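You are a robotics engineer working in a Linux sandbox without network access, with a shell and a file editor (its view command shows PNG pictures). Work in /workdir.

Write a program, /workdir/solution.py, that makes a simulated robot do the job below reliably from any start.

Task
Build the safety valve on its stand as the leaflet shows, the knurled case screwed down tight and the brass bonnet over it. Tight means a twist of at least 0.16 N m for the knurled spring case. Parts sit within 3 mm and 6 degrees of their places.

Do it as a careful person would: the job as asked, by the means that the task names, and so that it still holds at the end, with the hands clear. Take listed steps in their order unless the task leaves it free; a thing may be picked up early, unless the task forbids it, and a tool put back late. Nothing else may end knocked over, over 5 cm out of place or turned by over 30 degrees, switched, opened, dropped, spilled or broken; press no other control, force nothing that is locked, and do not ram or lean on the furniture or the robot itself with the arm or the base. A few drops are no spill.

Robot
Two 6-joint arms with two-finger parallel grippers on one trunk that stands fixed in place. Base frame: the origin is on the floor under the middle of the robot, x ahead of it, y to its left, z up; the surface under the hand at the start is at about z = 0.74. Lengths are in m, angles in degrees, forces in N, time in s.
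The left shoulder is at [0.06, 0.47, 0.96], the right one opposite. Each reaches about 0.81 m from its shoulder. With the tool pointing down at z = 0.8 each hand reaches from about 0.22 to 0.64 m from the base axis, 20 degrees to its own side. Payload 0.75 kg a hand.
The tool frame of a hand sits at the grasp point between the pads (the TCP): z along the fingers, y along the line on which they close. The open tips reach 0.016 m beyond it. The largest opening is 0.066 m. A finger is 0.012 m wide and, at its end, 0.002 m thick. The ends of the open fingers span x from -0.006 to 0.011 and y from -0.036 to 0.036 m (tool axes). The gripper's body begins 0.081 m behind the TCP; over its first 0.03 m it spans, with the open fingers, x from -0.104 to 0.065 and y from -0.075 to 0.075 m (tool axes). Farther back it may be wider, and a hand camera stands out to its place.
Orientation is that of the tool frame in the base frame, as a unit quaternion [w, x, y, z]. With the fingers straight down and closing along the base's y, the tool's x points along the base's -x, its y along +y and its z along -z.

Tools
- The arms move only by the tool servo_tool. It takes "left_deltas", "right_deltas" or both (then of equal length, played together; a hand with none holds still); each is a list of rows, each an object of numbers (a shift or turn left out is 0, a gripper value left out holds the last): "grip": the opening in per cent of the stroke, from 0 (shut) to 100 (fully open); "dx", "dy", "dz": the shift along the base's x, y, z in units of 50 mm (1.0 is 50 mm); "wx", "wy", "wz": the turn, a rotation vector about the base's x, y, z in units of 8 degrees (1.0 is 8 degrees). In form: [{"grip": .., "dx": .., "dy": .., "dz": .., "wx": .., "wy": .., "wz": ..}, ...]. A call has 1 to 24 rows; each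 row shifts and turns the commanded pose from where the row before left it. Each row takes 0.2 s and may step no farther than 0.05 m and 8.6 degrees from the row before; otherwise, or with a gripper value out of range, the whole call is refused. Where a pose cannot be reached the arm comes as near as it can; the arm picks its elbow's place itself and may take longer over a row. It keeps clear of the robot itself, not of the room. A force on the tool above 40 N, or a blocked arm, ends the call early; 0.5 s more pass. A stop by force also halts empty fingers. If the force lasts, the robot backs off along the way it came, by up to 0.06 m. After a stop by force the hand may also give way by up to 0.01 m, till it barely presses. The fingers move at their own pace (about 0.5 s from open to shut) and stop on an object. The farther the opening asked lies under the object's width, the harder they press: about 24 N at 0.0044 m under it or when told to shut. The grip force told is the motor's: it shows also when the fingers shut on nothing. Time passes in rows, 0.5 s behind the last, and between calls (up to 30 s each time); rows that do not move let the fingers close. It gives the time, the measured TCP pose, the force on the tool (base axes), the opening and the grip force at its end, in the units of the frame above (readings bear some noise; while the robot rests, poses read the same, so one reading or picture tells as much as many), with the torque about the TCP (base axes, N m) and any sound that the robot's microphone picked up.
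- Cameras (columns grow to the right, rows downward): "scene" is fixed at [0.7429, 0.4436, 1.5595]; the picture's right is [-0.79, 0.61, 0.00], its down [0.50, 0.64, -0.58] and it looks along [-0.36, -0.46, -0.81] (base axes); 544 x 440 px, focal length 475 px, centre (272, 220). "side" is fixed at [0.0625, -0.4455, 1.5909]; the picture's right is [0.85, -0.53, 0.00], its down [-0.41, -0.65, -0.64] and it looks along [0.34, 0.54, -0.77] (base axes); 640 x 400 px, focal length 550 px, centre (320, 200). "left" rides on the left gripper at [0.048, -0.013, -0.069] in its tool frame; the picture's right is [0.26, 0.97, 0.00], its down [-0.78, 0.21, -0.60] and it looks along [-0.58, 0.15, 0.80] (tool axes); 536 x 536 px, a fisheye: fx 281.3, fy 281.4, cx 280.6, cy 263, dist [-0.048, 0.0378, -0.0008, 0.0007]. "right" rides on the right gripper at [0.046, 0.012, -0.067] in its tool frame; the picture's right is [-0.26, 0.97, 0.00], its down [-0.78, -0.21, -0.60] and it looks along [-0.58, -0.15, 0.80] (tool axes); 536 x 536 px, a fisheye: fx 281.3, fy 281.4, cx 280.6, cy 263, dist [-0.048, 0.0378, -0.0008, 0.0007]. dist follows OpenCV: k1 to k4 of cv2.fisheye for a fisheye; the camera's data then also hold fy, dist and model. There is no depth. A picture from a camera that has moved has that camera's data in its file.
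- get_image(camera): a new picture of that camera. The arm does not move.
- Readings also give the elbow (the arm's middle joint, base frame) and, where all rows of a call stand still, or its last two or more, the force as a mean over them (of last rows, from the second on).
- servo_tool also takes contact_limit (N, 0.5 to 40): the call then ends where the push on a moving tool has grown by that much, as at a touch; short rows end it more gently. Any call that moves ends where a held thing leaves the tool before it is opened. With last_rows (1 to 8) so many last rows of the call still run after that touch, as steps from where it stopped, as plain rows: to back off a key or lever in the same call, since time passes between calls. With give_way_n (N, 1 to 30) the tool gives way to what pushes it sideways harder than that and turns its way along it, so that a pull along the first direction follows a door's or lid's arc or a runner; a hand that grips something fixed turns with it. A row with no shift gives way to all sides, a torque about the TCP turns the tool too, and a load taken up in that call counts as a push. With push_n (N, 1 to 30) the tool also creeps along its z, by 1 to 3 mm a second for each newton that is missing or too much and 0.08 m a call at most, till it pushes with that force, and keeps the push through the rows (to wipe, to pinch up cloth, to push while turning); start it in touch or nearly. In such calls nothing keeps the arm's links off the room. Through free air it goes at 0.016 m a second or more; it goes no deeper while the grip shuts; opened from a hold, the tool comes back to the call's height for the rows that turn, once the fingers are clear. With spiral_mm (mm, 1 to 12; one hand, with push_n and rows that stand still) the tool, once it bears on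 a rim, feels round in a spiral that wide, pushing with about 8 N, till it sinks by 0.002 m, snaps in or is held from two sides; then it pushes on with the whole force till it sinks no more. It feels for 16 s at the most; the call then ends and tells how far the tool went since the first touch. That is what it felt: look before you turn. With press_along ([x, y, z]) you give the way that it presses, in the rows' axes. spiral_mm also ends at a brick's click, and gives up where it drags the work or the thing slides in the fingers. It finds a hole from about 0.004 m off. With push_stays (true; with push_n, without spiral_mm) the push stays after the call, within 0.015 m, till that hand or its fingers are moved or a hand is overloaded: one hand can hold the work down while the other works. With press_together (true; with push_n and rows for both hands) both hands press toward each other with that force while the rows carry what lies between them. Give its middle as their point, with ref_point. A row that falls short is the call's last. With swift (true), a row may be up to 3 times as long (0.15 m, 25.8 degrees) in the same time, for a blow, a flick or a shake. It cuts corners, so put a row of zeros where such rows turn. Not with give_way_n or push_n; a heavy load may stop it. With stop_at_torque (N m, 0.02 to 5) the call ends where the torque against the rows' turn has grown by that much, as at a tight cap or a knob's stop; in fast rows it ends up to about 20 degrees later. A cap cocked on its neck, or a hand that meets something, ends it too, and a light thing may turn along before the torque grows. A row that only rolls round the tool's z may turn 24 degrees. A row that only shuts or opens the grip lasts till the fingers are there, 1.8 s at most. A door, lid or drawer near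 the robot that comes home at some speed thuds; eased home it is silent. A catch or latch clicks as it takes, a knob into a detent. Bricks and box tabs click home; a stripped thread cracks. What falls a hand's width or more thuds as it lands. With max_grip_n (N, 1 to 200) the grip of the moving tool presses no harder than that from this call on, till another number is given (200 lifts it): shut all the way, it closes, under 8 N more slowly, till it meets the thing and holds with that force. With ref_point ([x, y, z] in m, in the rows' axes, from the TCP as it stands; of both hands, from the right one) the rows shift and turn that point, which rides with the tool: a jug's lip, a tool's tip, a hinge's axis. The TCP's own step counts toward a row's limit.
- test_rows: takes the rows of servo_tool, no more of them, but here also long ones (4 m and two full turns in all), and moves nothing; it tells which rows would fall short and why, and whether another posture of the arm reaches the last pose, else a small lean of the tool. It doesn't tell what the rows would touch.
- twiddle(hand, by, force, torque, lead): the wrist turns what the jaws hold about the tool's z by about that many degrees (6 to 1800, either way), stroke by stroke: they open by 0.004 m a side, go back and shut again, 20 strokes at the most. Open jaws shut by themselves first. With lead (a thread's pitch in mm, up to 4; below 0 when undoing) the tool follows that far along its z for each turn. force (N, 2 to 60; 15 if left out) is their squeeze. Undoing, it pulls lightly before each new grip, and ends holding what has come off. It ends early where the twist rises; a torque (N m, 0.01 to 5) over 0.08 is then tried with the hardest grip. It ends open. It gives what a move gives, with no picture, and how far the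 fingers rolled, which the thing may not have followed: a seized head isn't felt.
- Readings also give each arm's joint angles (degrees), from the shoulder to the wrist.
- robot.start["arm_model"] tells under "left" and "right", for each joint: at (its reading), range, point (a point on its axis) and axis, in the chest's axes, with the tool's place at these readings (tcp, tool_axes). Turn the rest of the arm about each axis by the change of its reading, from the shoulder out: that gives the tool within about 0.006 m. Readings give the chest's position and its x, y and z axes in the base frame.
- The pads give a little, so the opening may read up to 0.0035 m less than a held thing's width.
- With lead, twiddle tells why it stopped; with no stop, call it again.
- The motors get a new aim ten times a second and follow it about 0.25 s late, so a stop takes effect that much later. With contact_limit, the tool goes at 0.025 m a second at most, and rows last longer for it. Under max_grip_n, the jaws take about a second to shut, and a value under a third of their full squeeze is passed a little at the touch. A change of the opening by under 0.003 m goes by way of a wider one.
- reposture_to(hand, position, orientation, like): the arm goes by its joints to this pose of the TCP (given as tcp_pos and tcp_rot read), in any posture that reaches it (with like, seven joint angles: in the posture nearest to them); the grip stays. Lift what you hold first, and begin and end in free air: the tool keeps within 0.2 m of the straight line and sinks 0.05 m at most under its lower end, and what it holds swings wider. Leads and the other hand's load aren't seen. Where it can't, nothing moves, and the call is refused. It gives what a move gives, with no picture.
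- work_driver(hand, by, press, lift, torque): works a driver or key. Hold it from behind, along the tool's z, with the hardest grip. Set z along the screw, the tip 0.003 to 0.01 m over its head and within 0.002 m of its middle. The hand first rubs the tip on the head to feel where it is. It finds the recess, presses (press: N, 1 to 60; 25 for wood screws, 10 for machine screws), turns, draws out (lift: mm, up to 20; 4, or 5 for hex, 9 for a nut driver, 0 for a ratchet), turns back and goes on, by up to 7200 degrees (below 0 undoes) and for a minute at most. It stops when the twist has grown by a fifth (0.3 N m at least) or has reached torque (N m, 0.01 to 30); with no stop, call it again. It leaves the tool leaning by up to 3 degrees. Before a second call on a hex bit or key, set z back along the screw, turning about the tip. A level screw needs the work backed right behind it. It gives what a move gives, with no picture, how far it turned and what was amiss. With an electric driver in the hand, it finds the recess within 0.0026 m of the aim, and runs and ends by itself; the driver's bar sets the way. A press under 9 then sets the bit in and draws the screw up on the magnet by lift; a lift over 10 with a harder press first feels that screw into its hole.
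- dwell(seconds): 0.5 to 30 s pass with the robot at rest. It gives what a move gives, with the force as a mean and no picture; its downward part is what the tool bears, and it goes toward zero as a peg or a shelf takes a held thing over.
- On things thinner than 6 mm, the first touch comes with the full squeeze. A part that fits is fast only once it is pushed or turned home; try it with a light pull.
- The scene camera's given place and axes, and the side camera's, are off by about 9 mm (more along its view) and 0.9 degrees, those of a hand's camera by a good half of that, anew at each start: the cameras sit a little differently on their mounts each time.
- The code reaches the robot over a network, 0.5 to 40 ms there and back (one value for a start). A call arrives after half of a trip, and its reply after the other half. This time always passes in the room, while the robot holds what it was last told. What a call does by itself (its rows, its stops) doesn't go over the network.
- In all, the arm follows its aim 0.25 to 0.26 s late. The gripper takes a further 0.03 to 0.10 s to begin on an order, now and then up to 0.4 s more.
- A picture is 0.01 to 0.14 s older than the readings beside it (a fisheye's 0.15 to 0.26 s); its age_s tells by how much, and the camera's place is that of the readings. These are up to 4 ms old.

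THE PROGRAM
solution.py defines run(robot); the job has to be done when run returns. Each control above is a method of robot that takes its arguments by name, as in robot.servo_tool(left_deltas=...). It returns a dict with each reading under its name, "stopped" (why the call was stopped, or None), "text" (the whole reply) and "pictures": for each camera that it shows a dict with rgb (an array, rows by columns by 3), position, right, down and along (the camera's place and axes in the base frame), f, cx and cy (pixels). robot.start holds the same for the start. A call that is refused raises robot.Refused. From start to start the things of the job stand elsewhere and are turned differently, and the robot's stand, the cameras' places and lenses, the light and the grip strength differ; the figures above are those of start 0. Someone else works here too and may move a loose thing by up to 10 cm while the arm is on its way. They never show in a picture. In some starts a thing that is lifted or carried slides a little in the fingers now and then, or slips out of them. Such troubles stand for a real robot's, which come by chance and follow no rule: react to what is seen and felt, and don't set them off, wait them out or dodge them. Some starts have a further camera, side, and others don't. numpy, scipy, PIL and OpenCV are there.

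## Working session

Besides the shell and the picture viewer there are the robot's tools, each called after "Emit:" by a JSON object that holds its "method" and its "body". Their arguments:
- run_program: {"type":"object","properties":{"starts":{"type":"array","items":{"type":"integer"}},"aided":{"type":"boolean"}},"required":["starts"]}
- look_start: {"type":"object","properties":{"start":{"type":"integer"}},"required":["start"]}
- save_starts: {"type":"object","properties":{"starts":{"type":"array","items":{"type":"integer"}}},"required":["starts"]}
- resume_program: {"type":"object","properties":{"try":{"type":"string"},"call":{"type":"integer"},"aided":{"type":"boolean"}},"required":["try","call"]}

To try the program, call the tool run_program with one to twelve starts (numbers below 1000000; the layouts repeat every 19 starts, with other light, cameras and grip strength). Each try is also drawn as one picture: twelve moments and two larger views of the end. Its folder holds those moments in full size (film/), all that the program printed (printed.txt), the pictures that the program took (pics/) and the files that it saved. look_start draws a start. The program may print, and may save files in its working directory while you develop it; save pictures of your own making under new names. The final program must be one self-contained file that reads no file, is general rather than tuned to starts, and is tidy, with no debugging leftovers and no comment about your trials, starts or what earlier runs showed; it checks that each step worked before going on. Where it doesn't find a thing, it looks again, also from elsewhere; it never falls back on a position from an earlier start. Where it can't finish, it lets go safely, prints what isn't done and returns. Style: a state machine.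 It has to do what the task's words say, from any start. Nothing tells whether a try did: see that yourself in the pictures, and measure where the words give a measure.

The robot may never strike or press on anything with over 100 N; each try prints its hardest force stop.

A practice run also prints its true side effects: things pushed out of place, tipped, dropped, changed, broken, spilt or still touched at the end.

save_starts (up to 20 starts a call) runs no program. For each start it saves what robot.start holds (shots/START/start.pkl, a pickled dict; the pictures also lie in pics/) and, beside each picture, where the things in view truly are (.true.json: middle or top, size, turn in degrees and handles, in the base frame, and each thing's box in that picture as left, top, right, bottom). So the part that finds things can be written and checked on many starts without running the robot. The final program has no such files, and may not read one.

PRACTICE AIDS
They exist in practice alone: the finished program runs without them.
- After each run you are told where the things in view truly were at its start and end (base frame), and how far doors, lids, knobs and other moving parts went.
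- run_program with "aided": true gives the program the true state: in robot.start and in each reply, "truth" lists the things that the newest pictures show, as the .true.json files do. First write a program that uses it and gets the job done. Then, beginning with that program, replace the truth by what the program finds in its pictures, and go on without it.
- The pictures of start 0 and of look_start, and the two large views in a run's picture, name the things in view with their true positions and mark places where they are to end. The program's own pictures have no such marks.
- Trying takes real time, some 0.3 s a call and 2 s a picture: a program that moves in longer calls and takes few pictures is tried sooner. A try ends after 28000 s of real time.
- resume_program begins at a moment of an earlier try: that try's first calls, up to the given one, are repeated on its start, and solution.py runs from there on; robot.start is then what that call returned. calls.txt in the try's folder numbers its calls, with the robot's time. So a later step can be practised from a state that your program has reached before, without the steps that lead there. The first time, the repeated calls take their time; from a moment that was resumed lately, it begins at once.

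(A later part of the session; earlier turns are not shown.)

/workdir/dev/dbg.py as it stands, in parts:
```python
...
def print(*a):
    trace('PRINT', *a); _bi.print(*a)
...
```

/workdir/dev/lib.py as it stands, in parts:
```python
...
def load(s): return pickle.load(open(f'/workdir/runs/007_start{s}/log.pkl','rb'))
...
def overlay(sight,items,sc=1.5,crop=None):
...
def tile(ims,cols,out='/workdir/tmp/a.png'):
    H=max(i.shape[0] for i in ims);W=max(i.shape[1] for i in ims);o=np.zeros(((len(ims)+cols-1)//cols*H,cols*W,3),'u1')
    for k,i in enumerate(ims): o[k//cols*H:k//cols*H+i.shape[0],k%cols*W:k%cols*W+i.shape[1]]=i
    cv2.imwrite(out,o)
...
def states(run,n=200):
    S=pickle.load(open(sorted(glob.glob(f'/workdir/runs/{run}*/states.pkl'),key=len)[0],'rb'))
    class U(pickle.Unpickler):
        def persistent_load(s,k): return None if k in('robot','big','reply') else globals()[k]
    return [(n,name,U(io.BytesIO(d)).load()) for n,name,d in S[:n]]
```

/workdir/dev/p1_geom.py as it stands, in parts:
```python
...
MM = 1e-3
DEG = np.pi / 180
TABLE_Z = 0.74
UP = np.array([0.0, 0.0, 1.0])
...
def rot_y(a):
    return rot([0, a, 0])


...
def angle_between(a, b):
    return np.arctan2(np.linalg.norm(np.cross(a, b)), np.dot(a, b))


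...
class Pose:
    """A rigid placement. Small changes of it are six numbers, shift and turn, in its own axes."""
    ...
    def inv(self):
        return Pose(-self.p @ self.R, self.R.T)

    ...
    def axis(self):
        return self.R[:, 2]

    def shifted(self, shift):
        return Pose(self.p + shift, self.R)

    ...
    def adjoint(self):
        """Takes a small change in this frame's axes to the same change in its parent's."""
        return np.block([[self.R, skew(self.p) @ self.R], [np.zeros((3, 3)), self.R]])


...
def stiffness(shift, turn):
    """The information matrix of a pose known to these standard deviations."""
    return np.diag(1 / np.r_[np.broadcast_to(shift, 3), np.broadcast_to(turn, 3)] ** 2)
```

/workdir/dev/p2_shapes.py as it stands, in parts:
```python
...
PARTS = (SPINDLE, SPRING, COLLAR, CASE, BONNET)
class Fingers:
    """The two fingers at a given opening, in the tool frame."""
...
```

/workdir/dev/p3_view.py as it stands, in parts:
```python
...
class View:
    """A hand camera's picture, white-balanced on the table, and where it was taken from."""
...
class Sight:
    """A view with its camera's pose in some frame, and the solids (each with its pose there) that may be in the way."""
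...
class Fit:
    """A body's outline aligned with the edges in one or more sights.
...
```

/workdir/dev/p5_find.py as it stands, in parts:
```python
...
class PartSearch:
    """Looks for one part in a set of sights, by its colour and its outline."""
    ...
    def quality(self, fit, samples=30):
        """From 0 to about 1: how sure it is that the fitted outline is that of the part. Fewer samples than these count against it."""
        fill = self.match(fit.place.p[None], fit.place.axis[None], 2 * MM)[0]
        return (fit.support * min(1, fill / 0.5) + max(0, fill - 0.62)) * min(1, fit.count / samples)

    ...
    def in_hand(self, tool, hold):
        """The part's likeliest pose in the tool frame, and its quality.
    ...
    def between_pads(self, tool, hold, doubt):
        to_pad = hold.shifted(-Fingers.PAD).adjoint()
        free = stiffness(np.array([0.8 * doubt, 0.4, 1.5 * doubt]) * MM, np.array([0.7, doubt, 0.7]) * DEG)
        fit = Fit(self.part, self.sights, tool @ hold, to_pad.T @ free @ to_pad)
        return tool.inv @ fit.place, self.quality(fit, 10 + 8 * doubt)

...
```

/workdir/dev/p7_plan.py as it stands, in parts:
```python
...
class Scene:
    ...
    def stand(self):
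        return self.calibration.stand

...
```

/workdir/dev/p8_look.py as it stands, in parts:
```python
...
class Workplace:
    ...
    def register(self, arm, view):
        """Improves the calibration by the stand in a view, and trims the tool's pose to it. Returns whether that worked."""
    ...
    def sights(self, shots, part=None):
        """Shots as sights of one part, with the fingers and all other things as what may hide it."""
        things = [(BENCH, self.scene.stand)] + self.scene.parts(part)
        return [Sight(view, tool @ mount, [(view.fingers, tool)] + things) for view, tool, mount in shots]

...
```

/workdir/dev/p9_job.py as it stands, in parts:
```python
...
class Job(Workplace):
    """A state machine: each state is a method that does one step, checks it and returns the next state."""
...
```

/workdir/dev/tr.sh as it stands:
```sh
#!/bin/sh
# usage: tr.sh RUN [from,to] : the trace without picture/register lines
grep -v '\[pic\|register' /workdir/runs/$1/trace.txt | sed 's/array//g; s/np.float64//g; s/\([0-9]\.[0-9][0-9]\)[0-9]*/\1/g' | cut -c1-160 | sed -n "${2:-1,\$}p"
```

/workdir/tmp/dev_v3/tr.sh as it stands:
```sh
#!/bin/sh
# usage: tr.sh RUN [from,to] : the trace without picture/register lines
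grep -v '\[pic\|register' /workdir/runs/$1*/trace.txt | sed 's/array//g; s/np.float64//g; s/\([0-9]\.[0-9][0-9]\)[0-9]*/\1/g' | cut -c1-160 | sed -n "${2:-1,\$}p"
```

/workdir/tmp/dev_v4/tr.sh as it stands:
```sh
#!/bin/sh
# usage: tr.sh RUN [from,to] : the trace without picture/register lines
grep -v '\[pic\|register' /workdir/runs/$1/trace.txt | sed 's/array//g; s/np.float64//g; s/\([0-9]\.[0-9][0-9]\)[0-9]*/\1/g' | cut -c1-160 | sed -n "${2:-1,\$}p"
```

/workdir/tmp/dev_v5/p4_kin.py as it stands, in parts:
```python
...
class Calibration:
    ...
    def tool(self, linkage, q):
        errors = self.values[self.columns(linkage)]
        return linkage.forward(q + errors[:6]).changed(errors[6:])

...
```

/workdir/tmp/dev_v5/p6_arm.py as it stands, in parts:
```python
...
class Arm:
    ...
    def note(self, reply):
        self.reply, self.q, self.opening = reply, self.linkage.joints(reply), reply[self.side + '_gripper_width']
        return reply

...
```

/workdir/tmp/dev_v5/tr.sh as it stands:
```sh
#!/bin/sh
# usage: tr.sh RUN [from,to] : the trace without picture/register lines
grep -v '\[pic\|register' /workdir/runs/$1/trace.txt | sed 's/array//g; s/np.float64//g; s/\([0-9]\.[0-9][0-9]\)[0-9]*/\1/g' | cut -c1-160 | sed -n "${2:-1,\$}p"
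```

```bash
cd /workdir; for r in 027_start4 027_start46 027_start3; do echo "#### $r"; dev/tr.sh $r | awk '/INJECTED/{p=1} /== approach|== plan/{if(c++>0 && p>1)p=0} {if(p==1||p==2)print; if(/== plan/&&p==1)p=2}' | grep -E "INJECTED|search|PRINT|stopped|set down|^plan " | cut -c1-130 | head -24;  dev/tr.sh $r | grep -E "screwing|wrench" | cut -c1-170; dev/tr.sh $r | grep stroke | sed -n '2p;7p;$p'; done; dev/tr.sh 027_start3 | awk '/== carry/{p=1} /inspect spindle/{exit} p' | tail -32
```

```text
#### 027_start4
INJECTED move_neighbour [ 458.25 -134.6   775.68]
set down 0.71
plan direct 1.02
plan spindle right [-0.34 -0.   -0.94] 33 27.00 [40.1  36.09 94.4  -0.34 30.08  5.28] goal [405.95  25.13 800.  ] [0. 0. 1.]
INJECTED shove [380.96 -66.38 747.83]
search spring 0.96 (([412.47, -86.61, 747.98]), ([-0.17,  0.98,  0.  ]))
plan direct 6.22
plan spring right [-0.71 -0.   -0.71] 13 34.20 [31.94 45.52 94.75 70.42 45.25 59.99] goal [405.99  25.23 796.  ] [0. 0. 1.]
INJECTED shove [479.81 263.96 744.39]
search collar 0.88 (([536.39, 249.78, 744.57]), ([-0.,  0.,  1.]))
plan direct 0.26
plan collar left [-0.17  0.   -0.98] 4.60 40.60 [-25.09  43.95  82.62   1.23  43.66  -9.51] goal [405.72  25.35 815.6 ] [0. 0. 1.]
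INJECTED shove [285.   75.  770.5]
search spring case 0.98 (([267.3 ,  20.62, 770.7 ]), ([ 0., -0.,  1.]))
plan direct 0.50
plan spring case left [-0.17 -0.   -0.98] 24 57.80 [-63.09  37.87  91.11  -7.81  42.54  32.07] goal [405.37  25.59 800.7 ] [0. 0. 
   [stopped 257 stopped in row 10 (left hand): the held thing left the tool; the commanded pose is now the measured one ]
PRINT take: the left arm was stopped: stopped in row 10 (left hand): the held thing left the tool; the commanded pose is now the m
search spring case 1.08 (([311.33,  72.22, 760.03]), ([ 0.65,  0.76, -0.  ]))
screwing left [-0.21  0.   -0.98] [-55.59  46.15  64.63  10.66  63.05 -61.99] [-47.85  48.48  60.15 -13.08  68.17  74.8 ]
wrench 0.10 [0.09 0.14 0.12 0.14 0.13 0.19 0.25 0.25] 0.25
stroke False 59.81 0.05 [-0.35 -0.37 -2.07] 39.70
stroke False 59.86 0.07 [-0.45 -0.41 -1.69] 39.70
stroke True 34.29 -0.15 [ 0.1   0.19 -1.36] 39.50
#### 027_start46
INJECTED move_neighbour [ 308.85 -180.35  776.33]
search spindle 0.89 (([299.41, -99.26, 749.  ]), ([ 0.91,  0.39, -0.14]))
plan direct inf
plan spindle right [-1. -0. -0.] 33 27.00 [53.24 39.61 90.88  8.71 57.13 32.12] goal [ 315.   -255.    748.99] [ 0.99  0.   -0.14]
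set down 0.61
INJECTED shove [300.66 139.04 754.62]
search spring 0.99 (([283.  , 154.68, 748.07]), ([-0.77,  0.64,  0.  ]))
plan direct 6.31
plan spring left [-0.79  0.   -0.62] 13 34.20 [-50.53  52.28  74.89  -9.68  88.12  -8.62] goal [403.19 -72.38 796.  ] [0. 0. 1.]
INJECTED shove [321.05 181.3  743.68]
search collar 0.83 (([279.42, 225.55, 744.49]), ([ 0., -0.,  1.]))
plan direct 2.14
plan collar left [-0.34 -0.   -0.94] 4.60 40.60 [-36.06  22.28 130.48 -45.71  27.11 115.01] goal [403.02 -71.99 815.6 ] [0. 0. 1.]
INJECTED shove [ 472.58 -188.18  770.67]
search spring case 1.10 (([ 515.99, -146.69,  770.35]), ([-0.,  0.,  1.]))
plan direct 0.26
plan spring case right [-0.17 -0.   -0.98] 24 57.80 [33.11 47.45 71.77  4.57 51.69 -2.95] goal [403.05 -71.99 800.7 ] [0. 0. 1.]
   [stopped 383 stopped in row 11 (right hand): the torque grew by the amount asked; the commanded pose is now the measured on ]
screwing right [-0.21  0.   -0.98] [ 43.38  38.94  78.18  15.45  58.13 -62.42] [51.68 39.82 76.52 -9.11 60.44 77.79]
wrench 0.08 [-0.04 -0.08  0.01 -0.01 -0.01 -0.03 -0.04 -0.02 -0.05 -0.01 -0.01 -0.07  0.06 -0.08] -0.01
wrench 0.09 [0.08 0.14 0.23 0.2  0.27 0.19 0.22 0.21 0.38 0.42] 0.38
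stroke False 59.38 0.09 [-0.29  0.08 -1.21] 39.10
stroke False 59.27 0.09 [-0.    0.14 -1.9 ] 39.90
stroke True 0.60 -0.16 [-0.3  -0.38 -1.77] 39.50
#### 027_start3
INJECTED move_neighbour [498.4    0.34 776.23]
search spindle 0.98 (([544.03, -23.17, 776.05]), ([-0., -0.,  1.]))
plan direct 2.97
plan spindle right [-0.5  -0.   -0.87] 33 27.00 [41.8  56.2  57.45  3.93 35.82 -0.47] goal [452.6  73.3 800. ] [0. 0. 1.]
PRINT insert: the spindle did not go home
PRINT insert: the spindle did not go home
PRINT insert: the spindle did not go home
PRINT insert: the spindle did not go home
INJECTED shove [362.65 183.12 754.8 ]
search spring 1.10 (([300.29, 183.53, 755.05]), ([-0., -0.,  1.]))
plan direct 0.34
plan spring left [-0.17  0.   -0.98] 13 34.20 [-47.17  24.85 120.56 -12.53  27.38  50.46] goal [452.47  73.19 796.  ] [0. 0. 1.]
INJECTED shove [550.84 151.41 744.35]
search collar 1.01 (([587.84, 188.6 , 744.44]), ([-0.,  0.,  1.]))
plan direct 0.66
plan collar left [-0.17  0.   -0.98] 4.60 40.60 [-28.44  58.81  52.53   1.46  58.83  -2.68] goal [452.25  73.31 815.6 ] [0. 0. 1.]
INJECTED shove [ 291.26 -125.9   771.01]
search spring case 1.09 (([317.18, -75.33, 770.35]), ([0., 0., 1.]))
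plan direct 0.83
plan spring case left [-0.17 -0.   -0.98] 24 57.80 [-64.83  57.83  51.38   0.41  60.91   2.64] goal [452.23  73.3  800.7 ] [0. 0. 
   [stopped 376 stopped in row 18 (left hand): the torque grew by the amount asked; the commanded pose is now the measured one ]
screwing left [-0.21  0.   -0.98] [-49.46  46.66  63.78  12.6   64.91 -68.44] [-41.62  46.45  64.19 -11.04  64.44  68.81]
wrench -0.09 [0.38 0.42] 0.38
stroke False 60.03 -0.02 [ 0.09  0.73 -2.54] 39.50
stroke False 59.84 -0.09 [ 0.04  0.01 -3.96] 39.30
stroke True 46.96 -0.26 [ 0.23 -0.67 -5.16] 39.20
hold 0.90 [ 0.07  0.04 -0.16] [-0.04  0.01  0.02] width 7.70
== insert call 84 spindle t=154 cpu=37
hold 0.87 [ 0.04  0.02 -0.24] [-0.11 -0.03  0.07] width 7.70
centred True [ 0.1   0.42 13.48] [ 0.52 -0.13  0.  ]
seated [ 2.94  4.07 10.86] [-6.5, -4.9, 9.8] 7.90
PRINT insert: the spindle did not go home
== insert call 96 spindle t=168 cpu=37
hold 0.83 [ 1.03  0.29 -0.73] [-1.47  0.4   0.92] width 7.90
centred True [-0.15 -0.18 18.03] [0.67 0.   0.  ]
seated [ 2.66  3.9  10.25] [-2.1, -3.9, 8.0] 7.90
PRINT insert: the spindle did not go home
hold 0.90 [ 0.93  0.25 -0.81] [-1.35  0.61  0.91] width 7.90
== carry call 107 spindle t=178 cpu=38
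hold 0.82 [-0.13 -0.    0.1 ] [-0.27 -0.02  0.19] width 7.90
== insert call 110 spindle t=182 cpu=38
hold 0.82 [-0.02 -0.04 -0.  ] [-0.21 -0.13  0.15] width 7.90
centred True [-0.71  0.64 13.58] [ 0.75 -0.28  0.  ]
seated [ 3.22  4.46 10.65] [-2.6, -5.6, 9.3] 7.90
PRINT insert: the spindle did not go home
== insert call 124 spindle t=198 cpu=38
hold 0.78 [ 0.81  0.17 -0.46] [-0.96  0.72  0.71] width 7.90
centred True [-0.46 -0.44 15.61] [ 0.75 -0.35  0.  ]
seated [3.   1.58 9.89] [-2.1, -2.8, 5.3] 7.90
PRINT insert: the spindle did not go home
hold 0.78 [ 0.5   0.12 -0.45] [-0.62  0.57  0.49] width 7.90
== carry call 132 spindle t=206 cpu=39
hold 0.75 [ 0.11  0.1  -0.38] [-0.4   0.01  0.3 ] width 7.90
== insert call 135 spindle t=211 cpu=39
hold 0.78 [-0.05  0.09 -0.42] [-0.28 -0.1   0.21] width 7.90
centred True [-0.72  0.49 16.85] [ 0.26 -0.25  0.  ]
seated [1.24 0.7  2.29] [-1.1, -2.5, 7.7] 7.90
== inspect call 150 spindle t=228 cpu=39
```

```bash
cd /workdir; cat > tmp/cmp.py <<'E'
exec(open('/workdir/dev/lib.py').read())
run=sys.argv[1];name=sys.argv[2]
st,L=pickle.load(open(f'runs/{run}/log.pkl','rb'));S=states(run)
fin=[t for n,kw,r in L if n=='get_image' for t in r.get('truth',[]) if t['name'].endswith('case')][-1]['centre']
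print('valve',fin)
trace=lambda *a:None
for (a,nm,d),(b,_,d2) in zip(S,S[1:]):
    if nm!='insert' or d['part'].name!=name: continue
    job=Job.__new__(Job);job.__dict__.update(d);arm=job.arm;part,hold=job.load[0]
    for k in range(a,b):
        n,kw,r=L[k]
        if n=='get_image':
            arm.note(L[k-1][2]);v=View(r['pictures'][arm.side],arm.opening);job.register(arm,v)
            hold,q=PartSearch(part,[Sight(v,arm.tool@arm.mount,[(v.fingers,arm.tool)])]).in_hand(arm.tool,hold);job.load=[(part,hold)]
            T=[t for t in r['truth'] if t['name'].endswith(name)]
            if T:
                t=T[0];pl=arm.tool@hold
                print(k+1,'PIC believed',(pl.p-job.scene.stand.p)*1e3,pl.axis/DEG,'true',(np.array(t['centre'])-[*fin[:2],TABLE_Z])*1e3,t.get('tilt'),t.get('yaw'))
        elif n=='servo_tool':
            arm.note(r);print('   ',k+1,len(kw[arm.side+'_deltas']),'foot',(arm.tool(hold(-UP*part.height/2))-job.scene.stand.p)*1e3,r[arm.side+'_wrist_force'],'lim' if 'contact_limit' in kw else '',(r['stopped'] or '')[:30])
E
python3 tmp/cmp.py 027_start3 spindle
```

```text
valve [0.455, 0.075, 0.795]
    85 4 foot [ 2.04 -1.16 98.05] [0.0, 0.2, 1.4] lim 
    86 4 foot [-0.61  1.17 81.48] [0.1, 0.2, -0.3] lim 
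    87 4 foot [ 0.03 -0.92 64.25] [0.5, 0.7, 0.1] lim 
    88 4 foot [ 0.5  -0.87 49.58] [1.0, 0.7, 0.5] lim 
90 PIC believed [ 0.32 -0.97 85.56] [ 0.01  0.12 57.3 ] true [ 0. -1. 85.] 0 -92.0
    91 1 foot [-0.39  0.61 45.26] [-0.4, 1.6, 1.0] lim 
    92 2 foot [-1.13 -1.72 36.15] [-1.2, -2.5, 0.6] lim 
    93 1 foot [-1.12  0.11 37.09] [-2.4, -1.7, -0.5]  
    94 1 foot [ 0.1   0.42 37.48] [-2.4, -3.5, -1.0]  
    95 4 foot [ 2.94  4.07 34.86] [-6.5, -4.9, 9.8] lim 
    96 7 foot [ 0.23  0.52 49.69] [0.4, -0.4, -2.6] lim 
98 PIC believed [-0.39 -0.56 86.54] [ 0.3   1.54 57.27] true [ 1.  1. 86.] 5 -91.0
    99 2 foot [ 0.64  0.08 43.36] [3.0, 5.2, -2.0] lim 
    100 2 foot [ 0.99  0.64 42.25] [1.0, -0.4, 1.0] lim 
    101 1 foot [ 0.57 -0.48 41.56] [1.5, 1.1, 0.0]  
    102 1 foot [-1.74 -1.56 40.91] [-2.6, -3.5, -0.6]  
    103 1 foot [-0.15 -0.18 42.03] [-2.1, -2.4, 0.9]  
    104 4 foot [ 2.66  3.9  34.25] [-2.1, -3.9, 8.0] lim 
    105 8 foot [  3.5    2.98 108.83] [-0.2, 1.0, -2.2]  
107 PIC believed [  2.55   1.62 145.88] [-0.19  0.75 57.29] true [  5.   4. 146.] 6 -91.0
    111 4 foot [-0.69  0.76 97.86] [-0.1, 0.7, 0.6] lim 
    112 4 foot [-0.33  0.02 81.51] [0.2, 0.2, 1.1] lim 
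    113 4 foot [-0.65  0.12 63.8 ] [-0.2, 1.0, 0.7] lim 
    114 4 foot [-1.13 -0.59 48.56] [0.0, -0.4, 1.8] lim 
116 PIC believed [-1.48 -0.96 84.4 ] [-0.09 -0.11 57.3 ] true [ 1.  0. 84.] 5 -122.0
    117 1 foot [ 0.53 -1.48 44.67] [0.0, 0.5, 0.8] lim 
    118 2 foot [ 0.16 -2.24 38.53] [-1.4, -2.3, 0.2] lim 
    119 1 foot [ 1.06 -1.12 38.95] [-2.7, -2.9, 0.1]  
    120 1 foot [ 0.94 -0.53 38.86] [1.0, 2.5, -0.2]  
    121 1 foot [-1.01 -2.78 36.54] [-1.2, -2.1, -0.7]  
    122 1 foot [-0.64 -0.15 37.58] [-0.9, -0.8, -0.9]  
    123 4 foot [ 3.29  3.67 34.65] [-2.6, -5.6, 9.3] lim 
    124 7 foot [ 0.87 -1.42 45.85] [0.4, -0.2, -2.7] lim 
126 PIC believed [-0.03 -1.7  82.11] [ 0.16  0.72 57.29] true [ 4. -1. 82.] 9 -120.0
    127 3 foot [-0.63  1.28 39.63] [0.8, 1.6, -0.2] lim 
    128 1 foot [ 0.03  0.19 39.61] [-0.3, -0.4, 0.3]  
    129 4 foot [ 3.49  2.22 33.89] [-2.1, -2.8, 5.3] lim 
    130 8 foot [  3.52   0.52 109.25] [0.3, -0.3, -2.7]  
132 PIC believed [  2.05   0.25 147.32] [-1.15 -0.16 57.28] true [  6.   2. 148.] 9 -119.0
    136 4 foot [-0.59  0.46 94.67] [4.5, 4.7, -1.2] lim 
    137 4 foot [-1.18 -0.36 78.84] [-3.0, -3.4, 0.9] lim 
    138 4 foot [-0.03  0.   66.09] [2.3, 0.8, 1.1] lim 
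    139 4 foot [-0.18  0.13 50.4 ] [0.4, 0.7, 0.5] lim 
141 PIC believed [-0.11 -0.33 86.51] [ 0.03  0.33 57.29] true [ 1.  4. 86.] 10 -61.0
    142 1 foot [-0.45 -0.8  43.62] [1.4, 2.6, 0.5] lim 
    143 2 foot [ 0.26 -0.23 42.26] [0.6, 0.8, 0.6] lim 
    144 1 foot [-2.49 -0.16 41.56] [-1.4, -0.8, 0.0]  
    145 1 foot [ 0.26 -0.9  41.51] [-0.6, -0.8, -0.1]  
    146 1 foot [-1.5   0.35 40.85] [-1.6, 0.1, -0.6]  
    147 4 foot [ 0.45  0.56 26.29] [-1.1, -2.5, 7.7] lim 
    148 1 foot [ 0.78 -0.11 23.38] [0.9, 0.5, 1.7]  
    149 6 foot [ 0.02  0.6  82.86] [0.6, -0.1, -0.8]  
    150 1 foot [ 0.76  1.81 86.4 ] [3.8, 3.5, -1.2]  
```

```bash
cd /workdir; cat > tmp/hv.py <<'E'
exec(open('/workdir/dev/lib.py').read())
import os
trace=lambda *a:None
out=[]
for run in sorted(os.listdir('runs'))[int(sys.argv[1])::2]:
    if run[:3] not in ('021','022','023','025','026','027'): continue
    st,L=pickle.load(open(f'runs/{run}/log.pkl','rb'));S=states(run)
    for (a,nm,d),(b,_,d2) in zip(S,S[1:]):
        if nm not in('insert','carry') or not d['load']: continue
        job=Job.__new__(Job);job.__dict__.update(d);arm=job.arm;part,hold=job.load[0]
        for k in range(a,b):
            n,kw,r=L[k]
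            if n!='get_image': continue
            T=[t for t in r.get('truth',[]) if t['name'].endswith(part.name)]
            arm.note(L[k-1][2])
            if not T or arm.opening<job.gripped-.003: continue
            v=View(r['pictures'][arm.side],arm.opening);job.register(arm,v)
            out.append((run,k+1,part.name,r['pictures'][arm.side],arm.opening,(arm.tool.p,arm.tool.R),(arm.mount.p,arm.mount.R),(hold.p,hold.R),T[0]['tilt']))
            break
pickle.dump(out,open(f'tmp/hv{sys.argv[1]}.pkl','wb'));print(len(out))
E
cat > tmp/hv2.py <<'E'
exec(open('/workdir/dev/lib.py').read())
D=sum((pickle.load(open(f'tmp/hv{i}.pkl','rb')) for i in (0,1)),[])
P={p.name:p for p in PARTS};res={}
for run,k,name,pic,op,tool,mount,hold,tilt in D:
    part=P[name];tool,mount,hold=Pose(*tool),Pose(*mount),Pose(*hold);v=View(pic,op)
    ps=PartSearch(part,[Sight(v,tool@mount,[(v.fingers,tool)])])
    h,q=ps.between_pads(tool,hold,1.0);row=[(h,q)]
    for sx,sz,sw in ((.8,1.5,4),(1.5,3,4),(1,2,10)):
        to_pad=hold.shifted(-Fingers.PAD).adjoint()
        pr=to_pad.T@stiffness(np.array([sx,.4,sz])*MM,np.array([.7,sw,.7])*DEG)@to_pad
        f=Fit(part,ps.sights,tool@hold,pr,(8,6,4,4,3,3,2,2));row.append((tool.inv@f.place,ps.quality(f,18)))
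    e=[angle_between(tool.R@h.axis,UP)/DEG for h,q in row];e=[min(x,180-x) for x in e]
    res.setdefault(name,[]).append(np.array(e)-min(tilt,180-tilt))
    if np.abs(res[name][-1]).max()>2.5: print(run,k,name,'slant',round(hold.axis[0],2),'true',tilt,np.array(e),np.array([q for h,q in row]))
for n,r in res.items(): print(n,len(r),'rms',np.sqrt(np.mean(np.square(r),0)),'median',np.median(np.abs(r),0))
E
export OMP_NUM_THREADS=1 OPENBLAS_NUM_THREADS=1; (python3 tmp/hv.py 0 & python3 tmp/hv.py 1; wait); python3 tmp/hv2.py
```

```text
104
107
021_start1 147 collar slant -0.01 true 1 [0.31 4.07 4.08 4.49] [0.77 0.8  0.8  0.8 ]
021_start5 138 collar slant -0.18 true 0 [0.6  3.51 3.52 3.81] [0.71 0.77 0.77 0.77]
022_start14 69 spindle slant 0.0 true 0 [0.87 2.9  2.87 3.08] [0.19 0.22 0.23 0.23]
022_start14 101 spring slant -0.15 true 2 [0.87 8.34 7.72 9.24] [0.88 0.78 0.8  0.8 ]
023_start0 282 collar slant 0.0 true 1 [1.35 4.82 4.78 5.41] [0.74 0.77 0.77 0.78]
023_start17 401 collar slant -0.01 true 0 [0.74 4.19 4.17 4.52] [0.82 0.85 0.85 0.85]
025_start42 95 spring slant -0.71 true 2 [1.73 1.37 5.69 3.04] [0.61 0.61 0.84 0.45]
025_start42 147 collar slant -0.19 true 0 [0.67 0.69 0.82 3.61] [0.72 0.73 0.73 0.73]
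025_start44 192 spring slant -0.35 true 0 [0.34 5.56 5.3  6.07] [0.77 0.72 0.7  0.72]
021_start13 166 collar slant -0.0 true 1 [0.8  3.56 3.53 4.11] [0.74 0.75 0.75 0.75]
021_start13 177 collar slant -0.01 true 1 [0.42 3.86 3.85 4.4 ] [0.74 0.78 0.78 0.78]
021_start13 180 collar slant -0.01 true 1 [1.   5.47 5.48 6.17] [0.7  0.74 0.75 0.74]
021_start6 94 spring slant -0.34 true 0 [1.05 2.93 2.69 2.99] [0.84 0.8  0.75 0.83]
025_start43 64 spindle slant 0.06 true 14 [0.6  0.92 0.93 0.96] [0.65 0.65 0.64 0.65]
027_start3 98 spindle slant -0.52 true 5 [1.57 4.16 4.18 4.47] [0.83 0.87 0.87 0.87]
027_start3 110 spindle slant -0.56 true 5 [0.89 0.87 3.08 2.94] [0.82 0.87 0.94 0.94]
027_start3 116 spindle slant -0.57 true 5 [0.14 0.49 1.58 1.03] [0.82 0.82 0.85 0.84]
027_start3 126 spindle slant -0.57 true 9 [0.73 5.24 7.17 7.96] [0.78 0.86 0.9  0.9 ]
027_start3 135 spindle slant -0.6 true 11 [0.98 2.68 3.15 3.93] [0.75 0.8  0.82 0.81]
027_start3 141 spindle slant -0.61 true 10 [0.33 1.72 5.91 6.46] [0.78 0.8  0.85 0.86]
spindle 67 rms [2.8  2.44 2.14 2.08] median [0.51 0.6  0.62 0.6 ]
spring 30 rms [0.62 1.74 1.73 1.93] median [0.34 0.58 0.51 0.62]
collar 28 rms [0.47 1.93 1.94 2.33] median [0.38 0.77 0.85 1.02]
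spring case 56 rms [0.39 0.4  0.4  0.4 ] median [0.38 0.38 0.39 0.38]
bonnet 30 rms [0.64 0.65 0.65 0.65] median [0.45 0.47 0.48 0.48]
```

```bash
cd /workdir; cat > tmp/hv3.py <<'E'
exec(open('/workdir/dev/lib.py').read())
D=sum((pickle.load(open(f'tmp/hv{i}.pkl','rb')) for i in (0,1)),[])
P={p.name:p for p in PARTS};res={};ims=[]
for run,k,name,pic,op,tool,mount,hold,tilt in D:
    if name!='spindle': continue
    part=P[name];tool,mount,hold=Pose(*tool),Pose(*mount),Pose(*hold);v=View(pic,op)
    ps=PartSearch(part,[Sight(v,tool@mount,[(v.fingers,tool)])])
    row=[ps.between_pads(tool,hold,1.0)]
    for sw in (-15,-10,-5,0,5,10,15):
        row.append(ps.between_pads(tool,Pose(Fingers.PAD,rot_y(sw*DEG))@hold.shifted(-Fingers.PAD),2.0))
    e=np.array([angle_between(tool.R@h.axis,UP)/DEG for h,q in row]);e=np.minimum(e,180-e);q=np.array([q for h,q in row])
    b=(q+np.r_[.03,np.zeros(7)]).argmax();tilt=min(tilt,180-tilt)
    res.setdefault(name,[]).append(np.array([e[0],e[b]])-tilt)
    if np.abs(res[name][-1]).max()>2.2:
        print(run,k,'true',tilt,'chosen',e[b].round(1),e.round(0),q)
        if run=='025_start43' or k in (141,):
            for h in (row[0][0],row[b][0]): ims.append(overlay(ps.sights[0],[(part,tool@h)],2.2)[250:900,400:850])
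for n,r in res.items(): print(n,len(r),'rms',np.sqrt(np.mean(np.square(r),0)),'median',np.median(np.abs(r),0))
tile(ims,4)
E
python3 tmp/hv3.py; dev/tr.sh 025_start43 | awk '/^plan spindle/{p=1} /inspect spindle/{print;exit} p'
```

```text
022_start14 69 true 0 chosen 14.8 [ 1. 15.  9.  4.  2.  9. 13. 15.] [0.19 0.27 0.19 0.15 0.23 0.27 0.25 0.26]
025_start43 64 true 14 chosen 14.6 [ 1. 13. 10.  3.  1.  4.  8. 15.] [0.65 0.42 0.4  0.56 0.64 0.65 0.68 0.72]
027_start3 98 true 5 chosen 4.6 [ 2. 14.  8.  5.  3.  5.  6.  8.] [0.83 0.37 0.45 0.4  0.86 0.87 0.87 0.83]
027_start3 110 true 5 chosen 4.9 [ 1. 15.  8.  3.  1.  4.  5.  6.] [0.82 0.42 0.67 0.81 0.87 0.95 0.96 0.94]
027_start3 116 true 5 chosen 4.3 [ 0. 14.  4.  2.  0.  4.  6.  8.] [0.82 0.39 0.8  0.79 0.82 0.87 0.86 0.86]
027_start3 126 true 9 chosen 8.8 [ 1. 15. 10.  1.  2.  6.  9. 10.] [0.78 0.34 0.38 0.75 0.8  0.88 0.91 0.89]
027_start3 135 true 11 chosen 10.0 [ 1. 15.  6.  2.  2.  5. 10. 11.] [0.75 0.47 0.72 0.75 0.8  0.82 0.89 0.89]
027_start3 141 true 10 chosen 10.1 [ 0. 15.  5.  2.  1.  6.  9. 10.] [0.78 0.48 0.7  0.75 0.8  0.84 0.91 0.92]
spindle 67 rms [2.8  1.92] median [0.51 0.43]
plan spindle left [-0.17  0.   -0.98] 33 27.00 [-36.12  55.96  52.81  -3.71  61.83  -0.13] goal [408.11  28.02 800.  ] [0. 0. 1.]
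remeasure spindle 0.78 76 0.78 [-0.31 -0.01  0.06] 0.10
remeasure spindle 0.79 77 0.79 [-0.01 -0.    0.  ] 0.00
descend -0.71 [ 0.55 -0.67 61.76]
remeasure spindle 0.80 81 0.80 [-0.08 -0.02  0.02] 0.02
remeasure spindle 0.79 80 0.79 [ 0.   -0.01 -0.01] 0.01
descend -1.17 [-0.18  0.14 55.29]
descend -0.05 [ 0.12 -0.12 -0.07]
take [ 2.2  -0.    6.93] [-0.18  0.   -0.98] width 8.00 9.00 33.10
hold 0.59 [-0.98  0.24 -2.16] [ 0.51 -0.36 -0.09] width 8.00
== carry call 55 spindle t=102 cpu=24
hold 0.75 [ 6.72 -0.44  0.38] [13.13  0.57 -0.79] width 8.00
== insert call 58 spindle t=105 cpu=24
hold 0.74 [-0.08  0.12  0.33] [ 0.17 -0.    0.01] width 8.00
centred True [ 0.28 -0.16 12.5 ] [-0.04  0.14  0.  ]
seated [ 1.69 -1.72  4.94] [-0.4, -1.2, 11.5] 8.00
== inspect call 72 spindle t=122 cpu=24
inspect spindle 0.82 (([0.21, 0.27, 1.  ]), (0.40))
```

View /workdir/tmp/a.png

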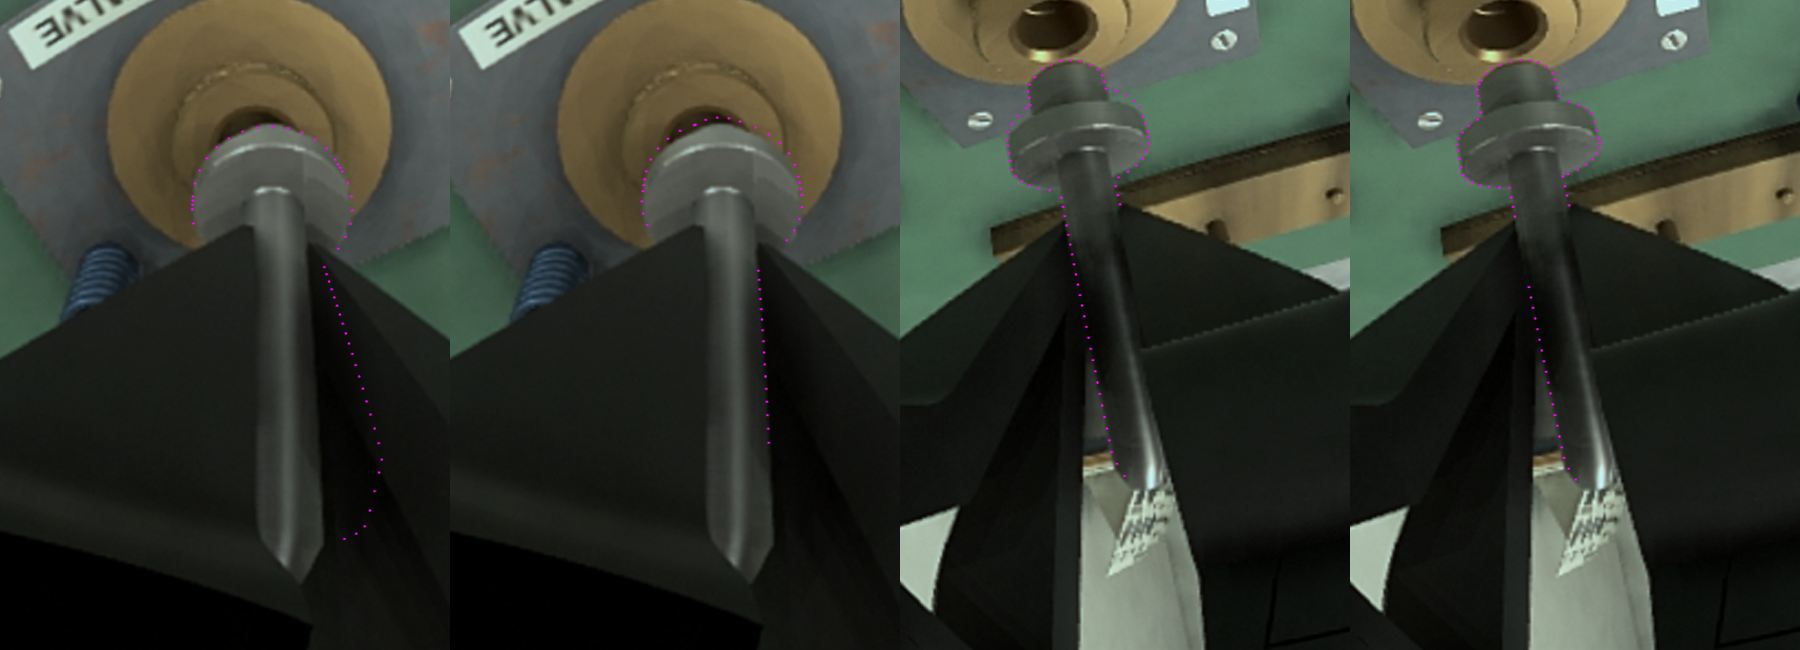

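```bash
cd /workdir; ls dev tmp | head -100; cat dev/build.sh; cat dev/sub.py; wc -l dev/p*.py
```

```text
dev:
base0.py
build.sh
calls.py
dbg.py
ds.py
fing.py
inj.py
inj2.py
inj3.py
ld.py
lib.py
p1_geom.py
p2_shapes.py
p3_view.py
p4_kin.py
p5_find.py
p6_arm.py
p7_plan.py
p8_look.py
p9_job.py
plot.py
replay.py
res_state.py
resume.py
showhold.py
sub.py
tr.sh
truth.py
vis0.py
x1.py
x2.py
x3.py
xa.py

tmp:
a.png
b.png
ba0.py
c.png
c44.py
c44b.py
c46.pkl
c46.py
c46b.py
c46c.py
carve.pkl
carve.py
carve2.py
carve_g.pkl
cmp.py
col.pkl
col.py
d.png
dev_v1
dev_v2
dev_v3
dev_v4
dev_v5
e.png
e.py
f2.py
final_v5.py
fits.pkl
fits2.pkl
h.py
h2.py
h3.py
hv.py
hv0.pkl
hv1.pkl
hv2.py
hv3.py
insp.py
k.py
log.pkl
m.py
mont.py
mounts.pkl
o0
o00.png
o01.png
o02.png
o03.png
o04.png
o05.png
o06.png
o07.png
o08.png
o09.png
o1
o10.png
o11.png
o12.png
o13.png
o14.png
o15.png
o16.png
o17.png
o18.png
#!/bin/sh
# usage: dev/build.sh [extra files appended after the modules]; with no extras, the #D lines are stripped
cd /workdir
if [ $# -eq 0 ]; then cat dev/p[0-9]*.py | grep -v '#D$' > solution.py; else cat dev/p[0-9]*.py "$@" > solution.py; fi
python3 -m py_compile solution.py; rm -rf __pycache__; wc -l solution.py
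def sub(f,a,b,n=1):
    s=open(f'/workdir/dev/{f}.py').read(); assert s.count(a)==n,(f,a,s.count(a)); open(f'/workdir/dev/{f}.py','w').write(s.replace(a,b))
def cut(f,a,b,new):
    s=open(f'/workdir/dev/{f}.py').read(); i=s.index(a); j=s.index(b,i); open(f'/workdir/dev/{f}.py','w').write(s[:i]+new+s[j:])
  113 dev/p1_geom.py
  234 dev/p2_shapes.py
  191 dev/p3_view.py
  101 dev/p4_kin.py
  192 dev/p5_find.py
  153 dev/p6_arm.py
  293 dev/p7_plan.py
  154 dev/p8_look.py
  422 dev/p9_job.py
   11 dev/plot.py
 1864 total
```

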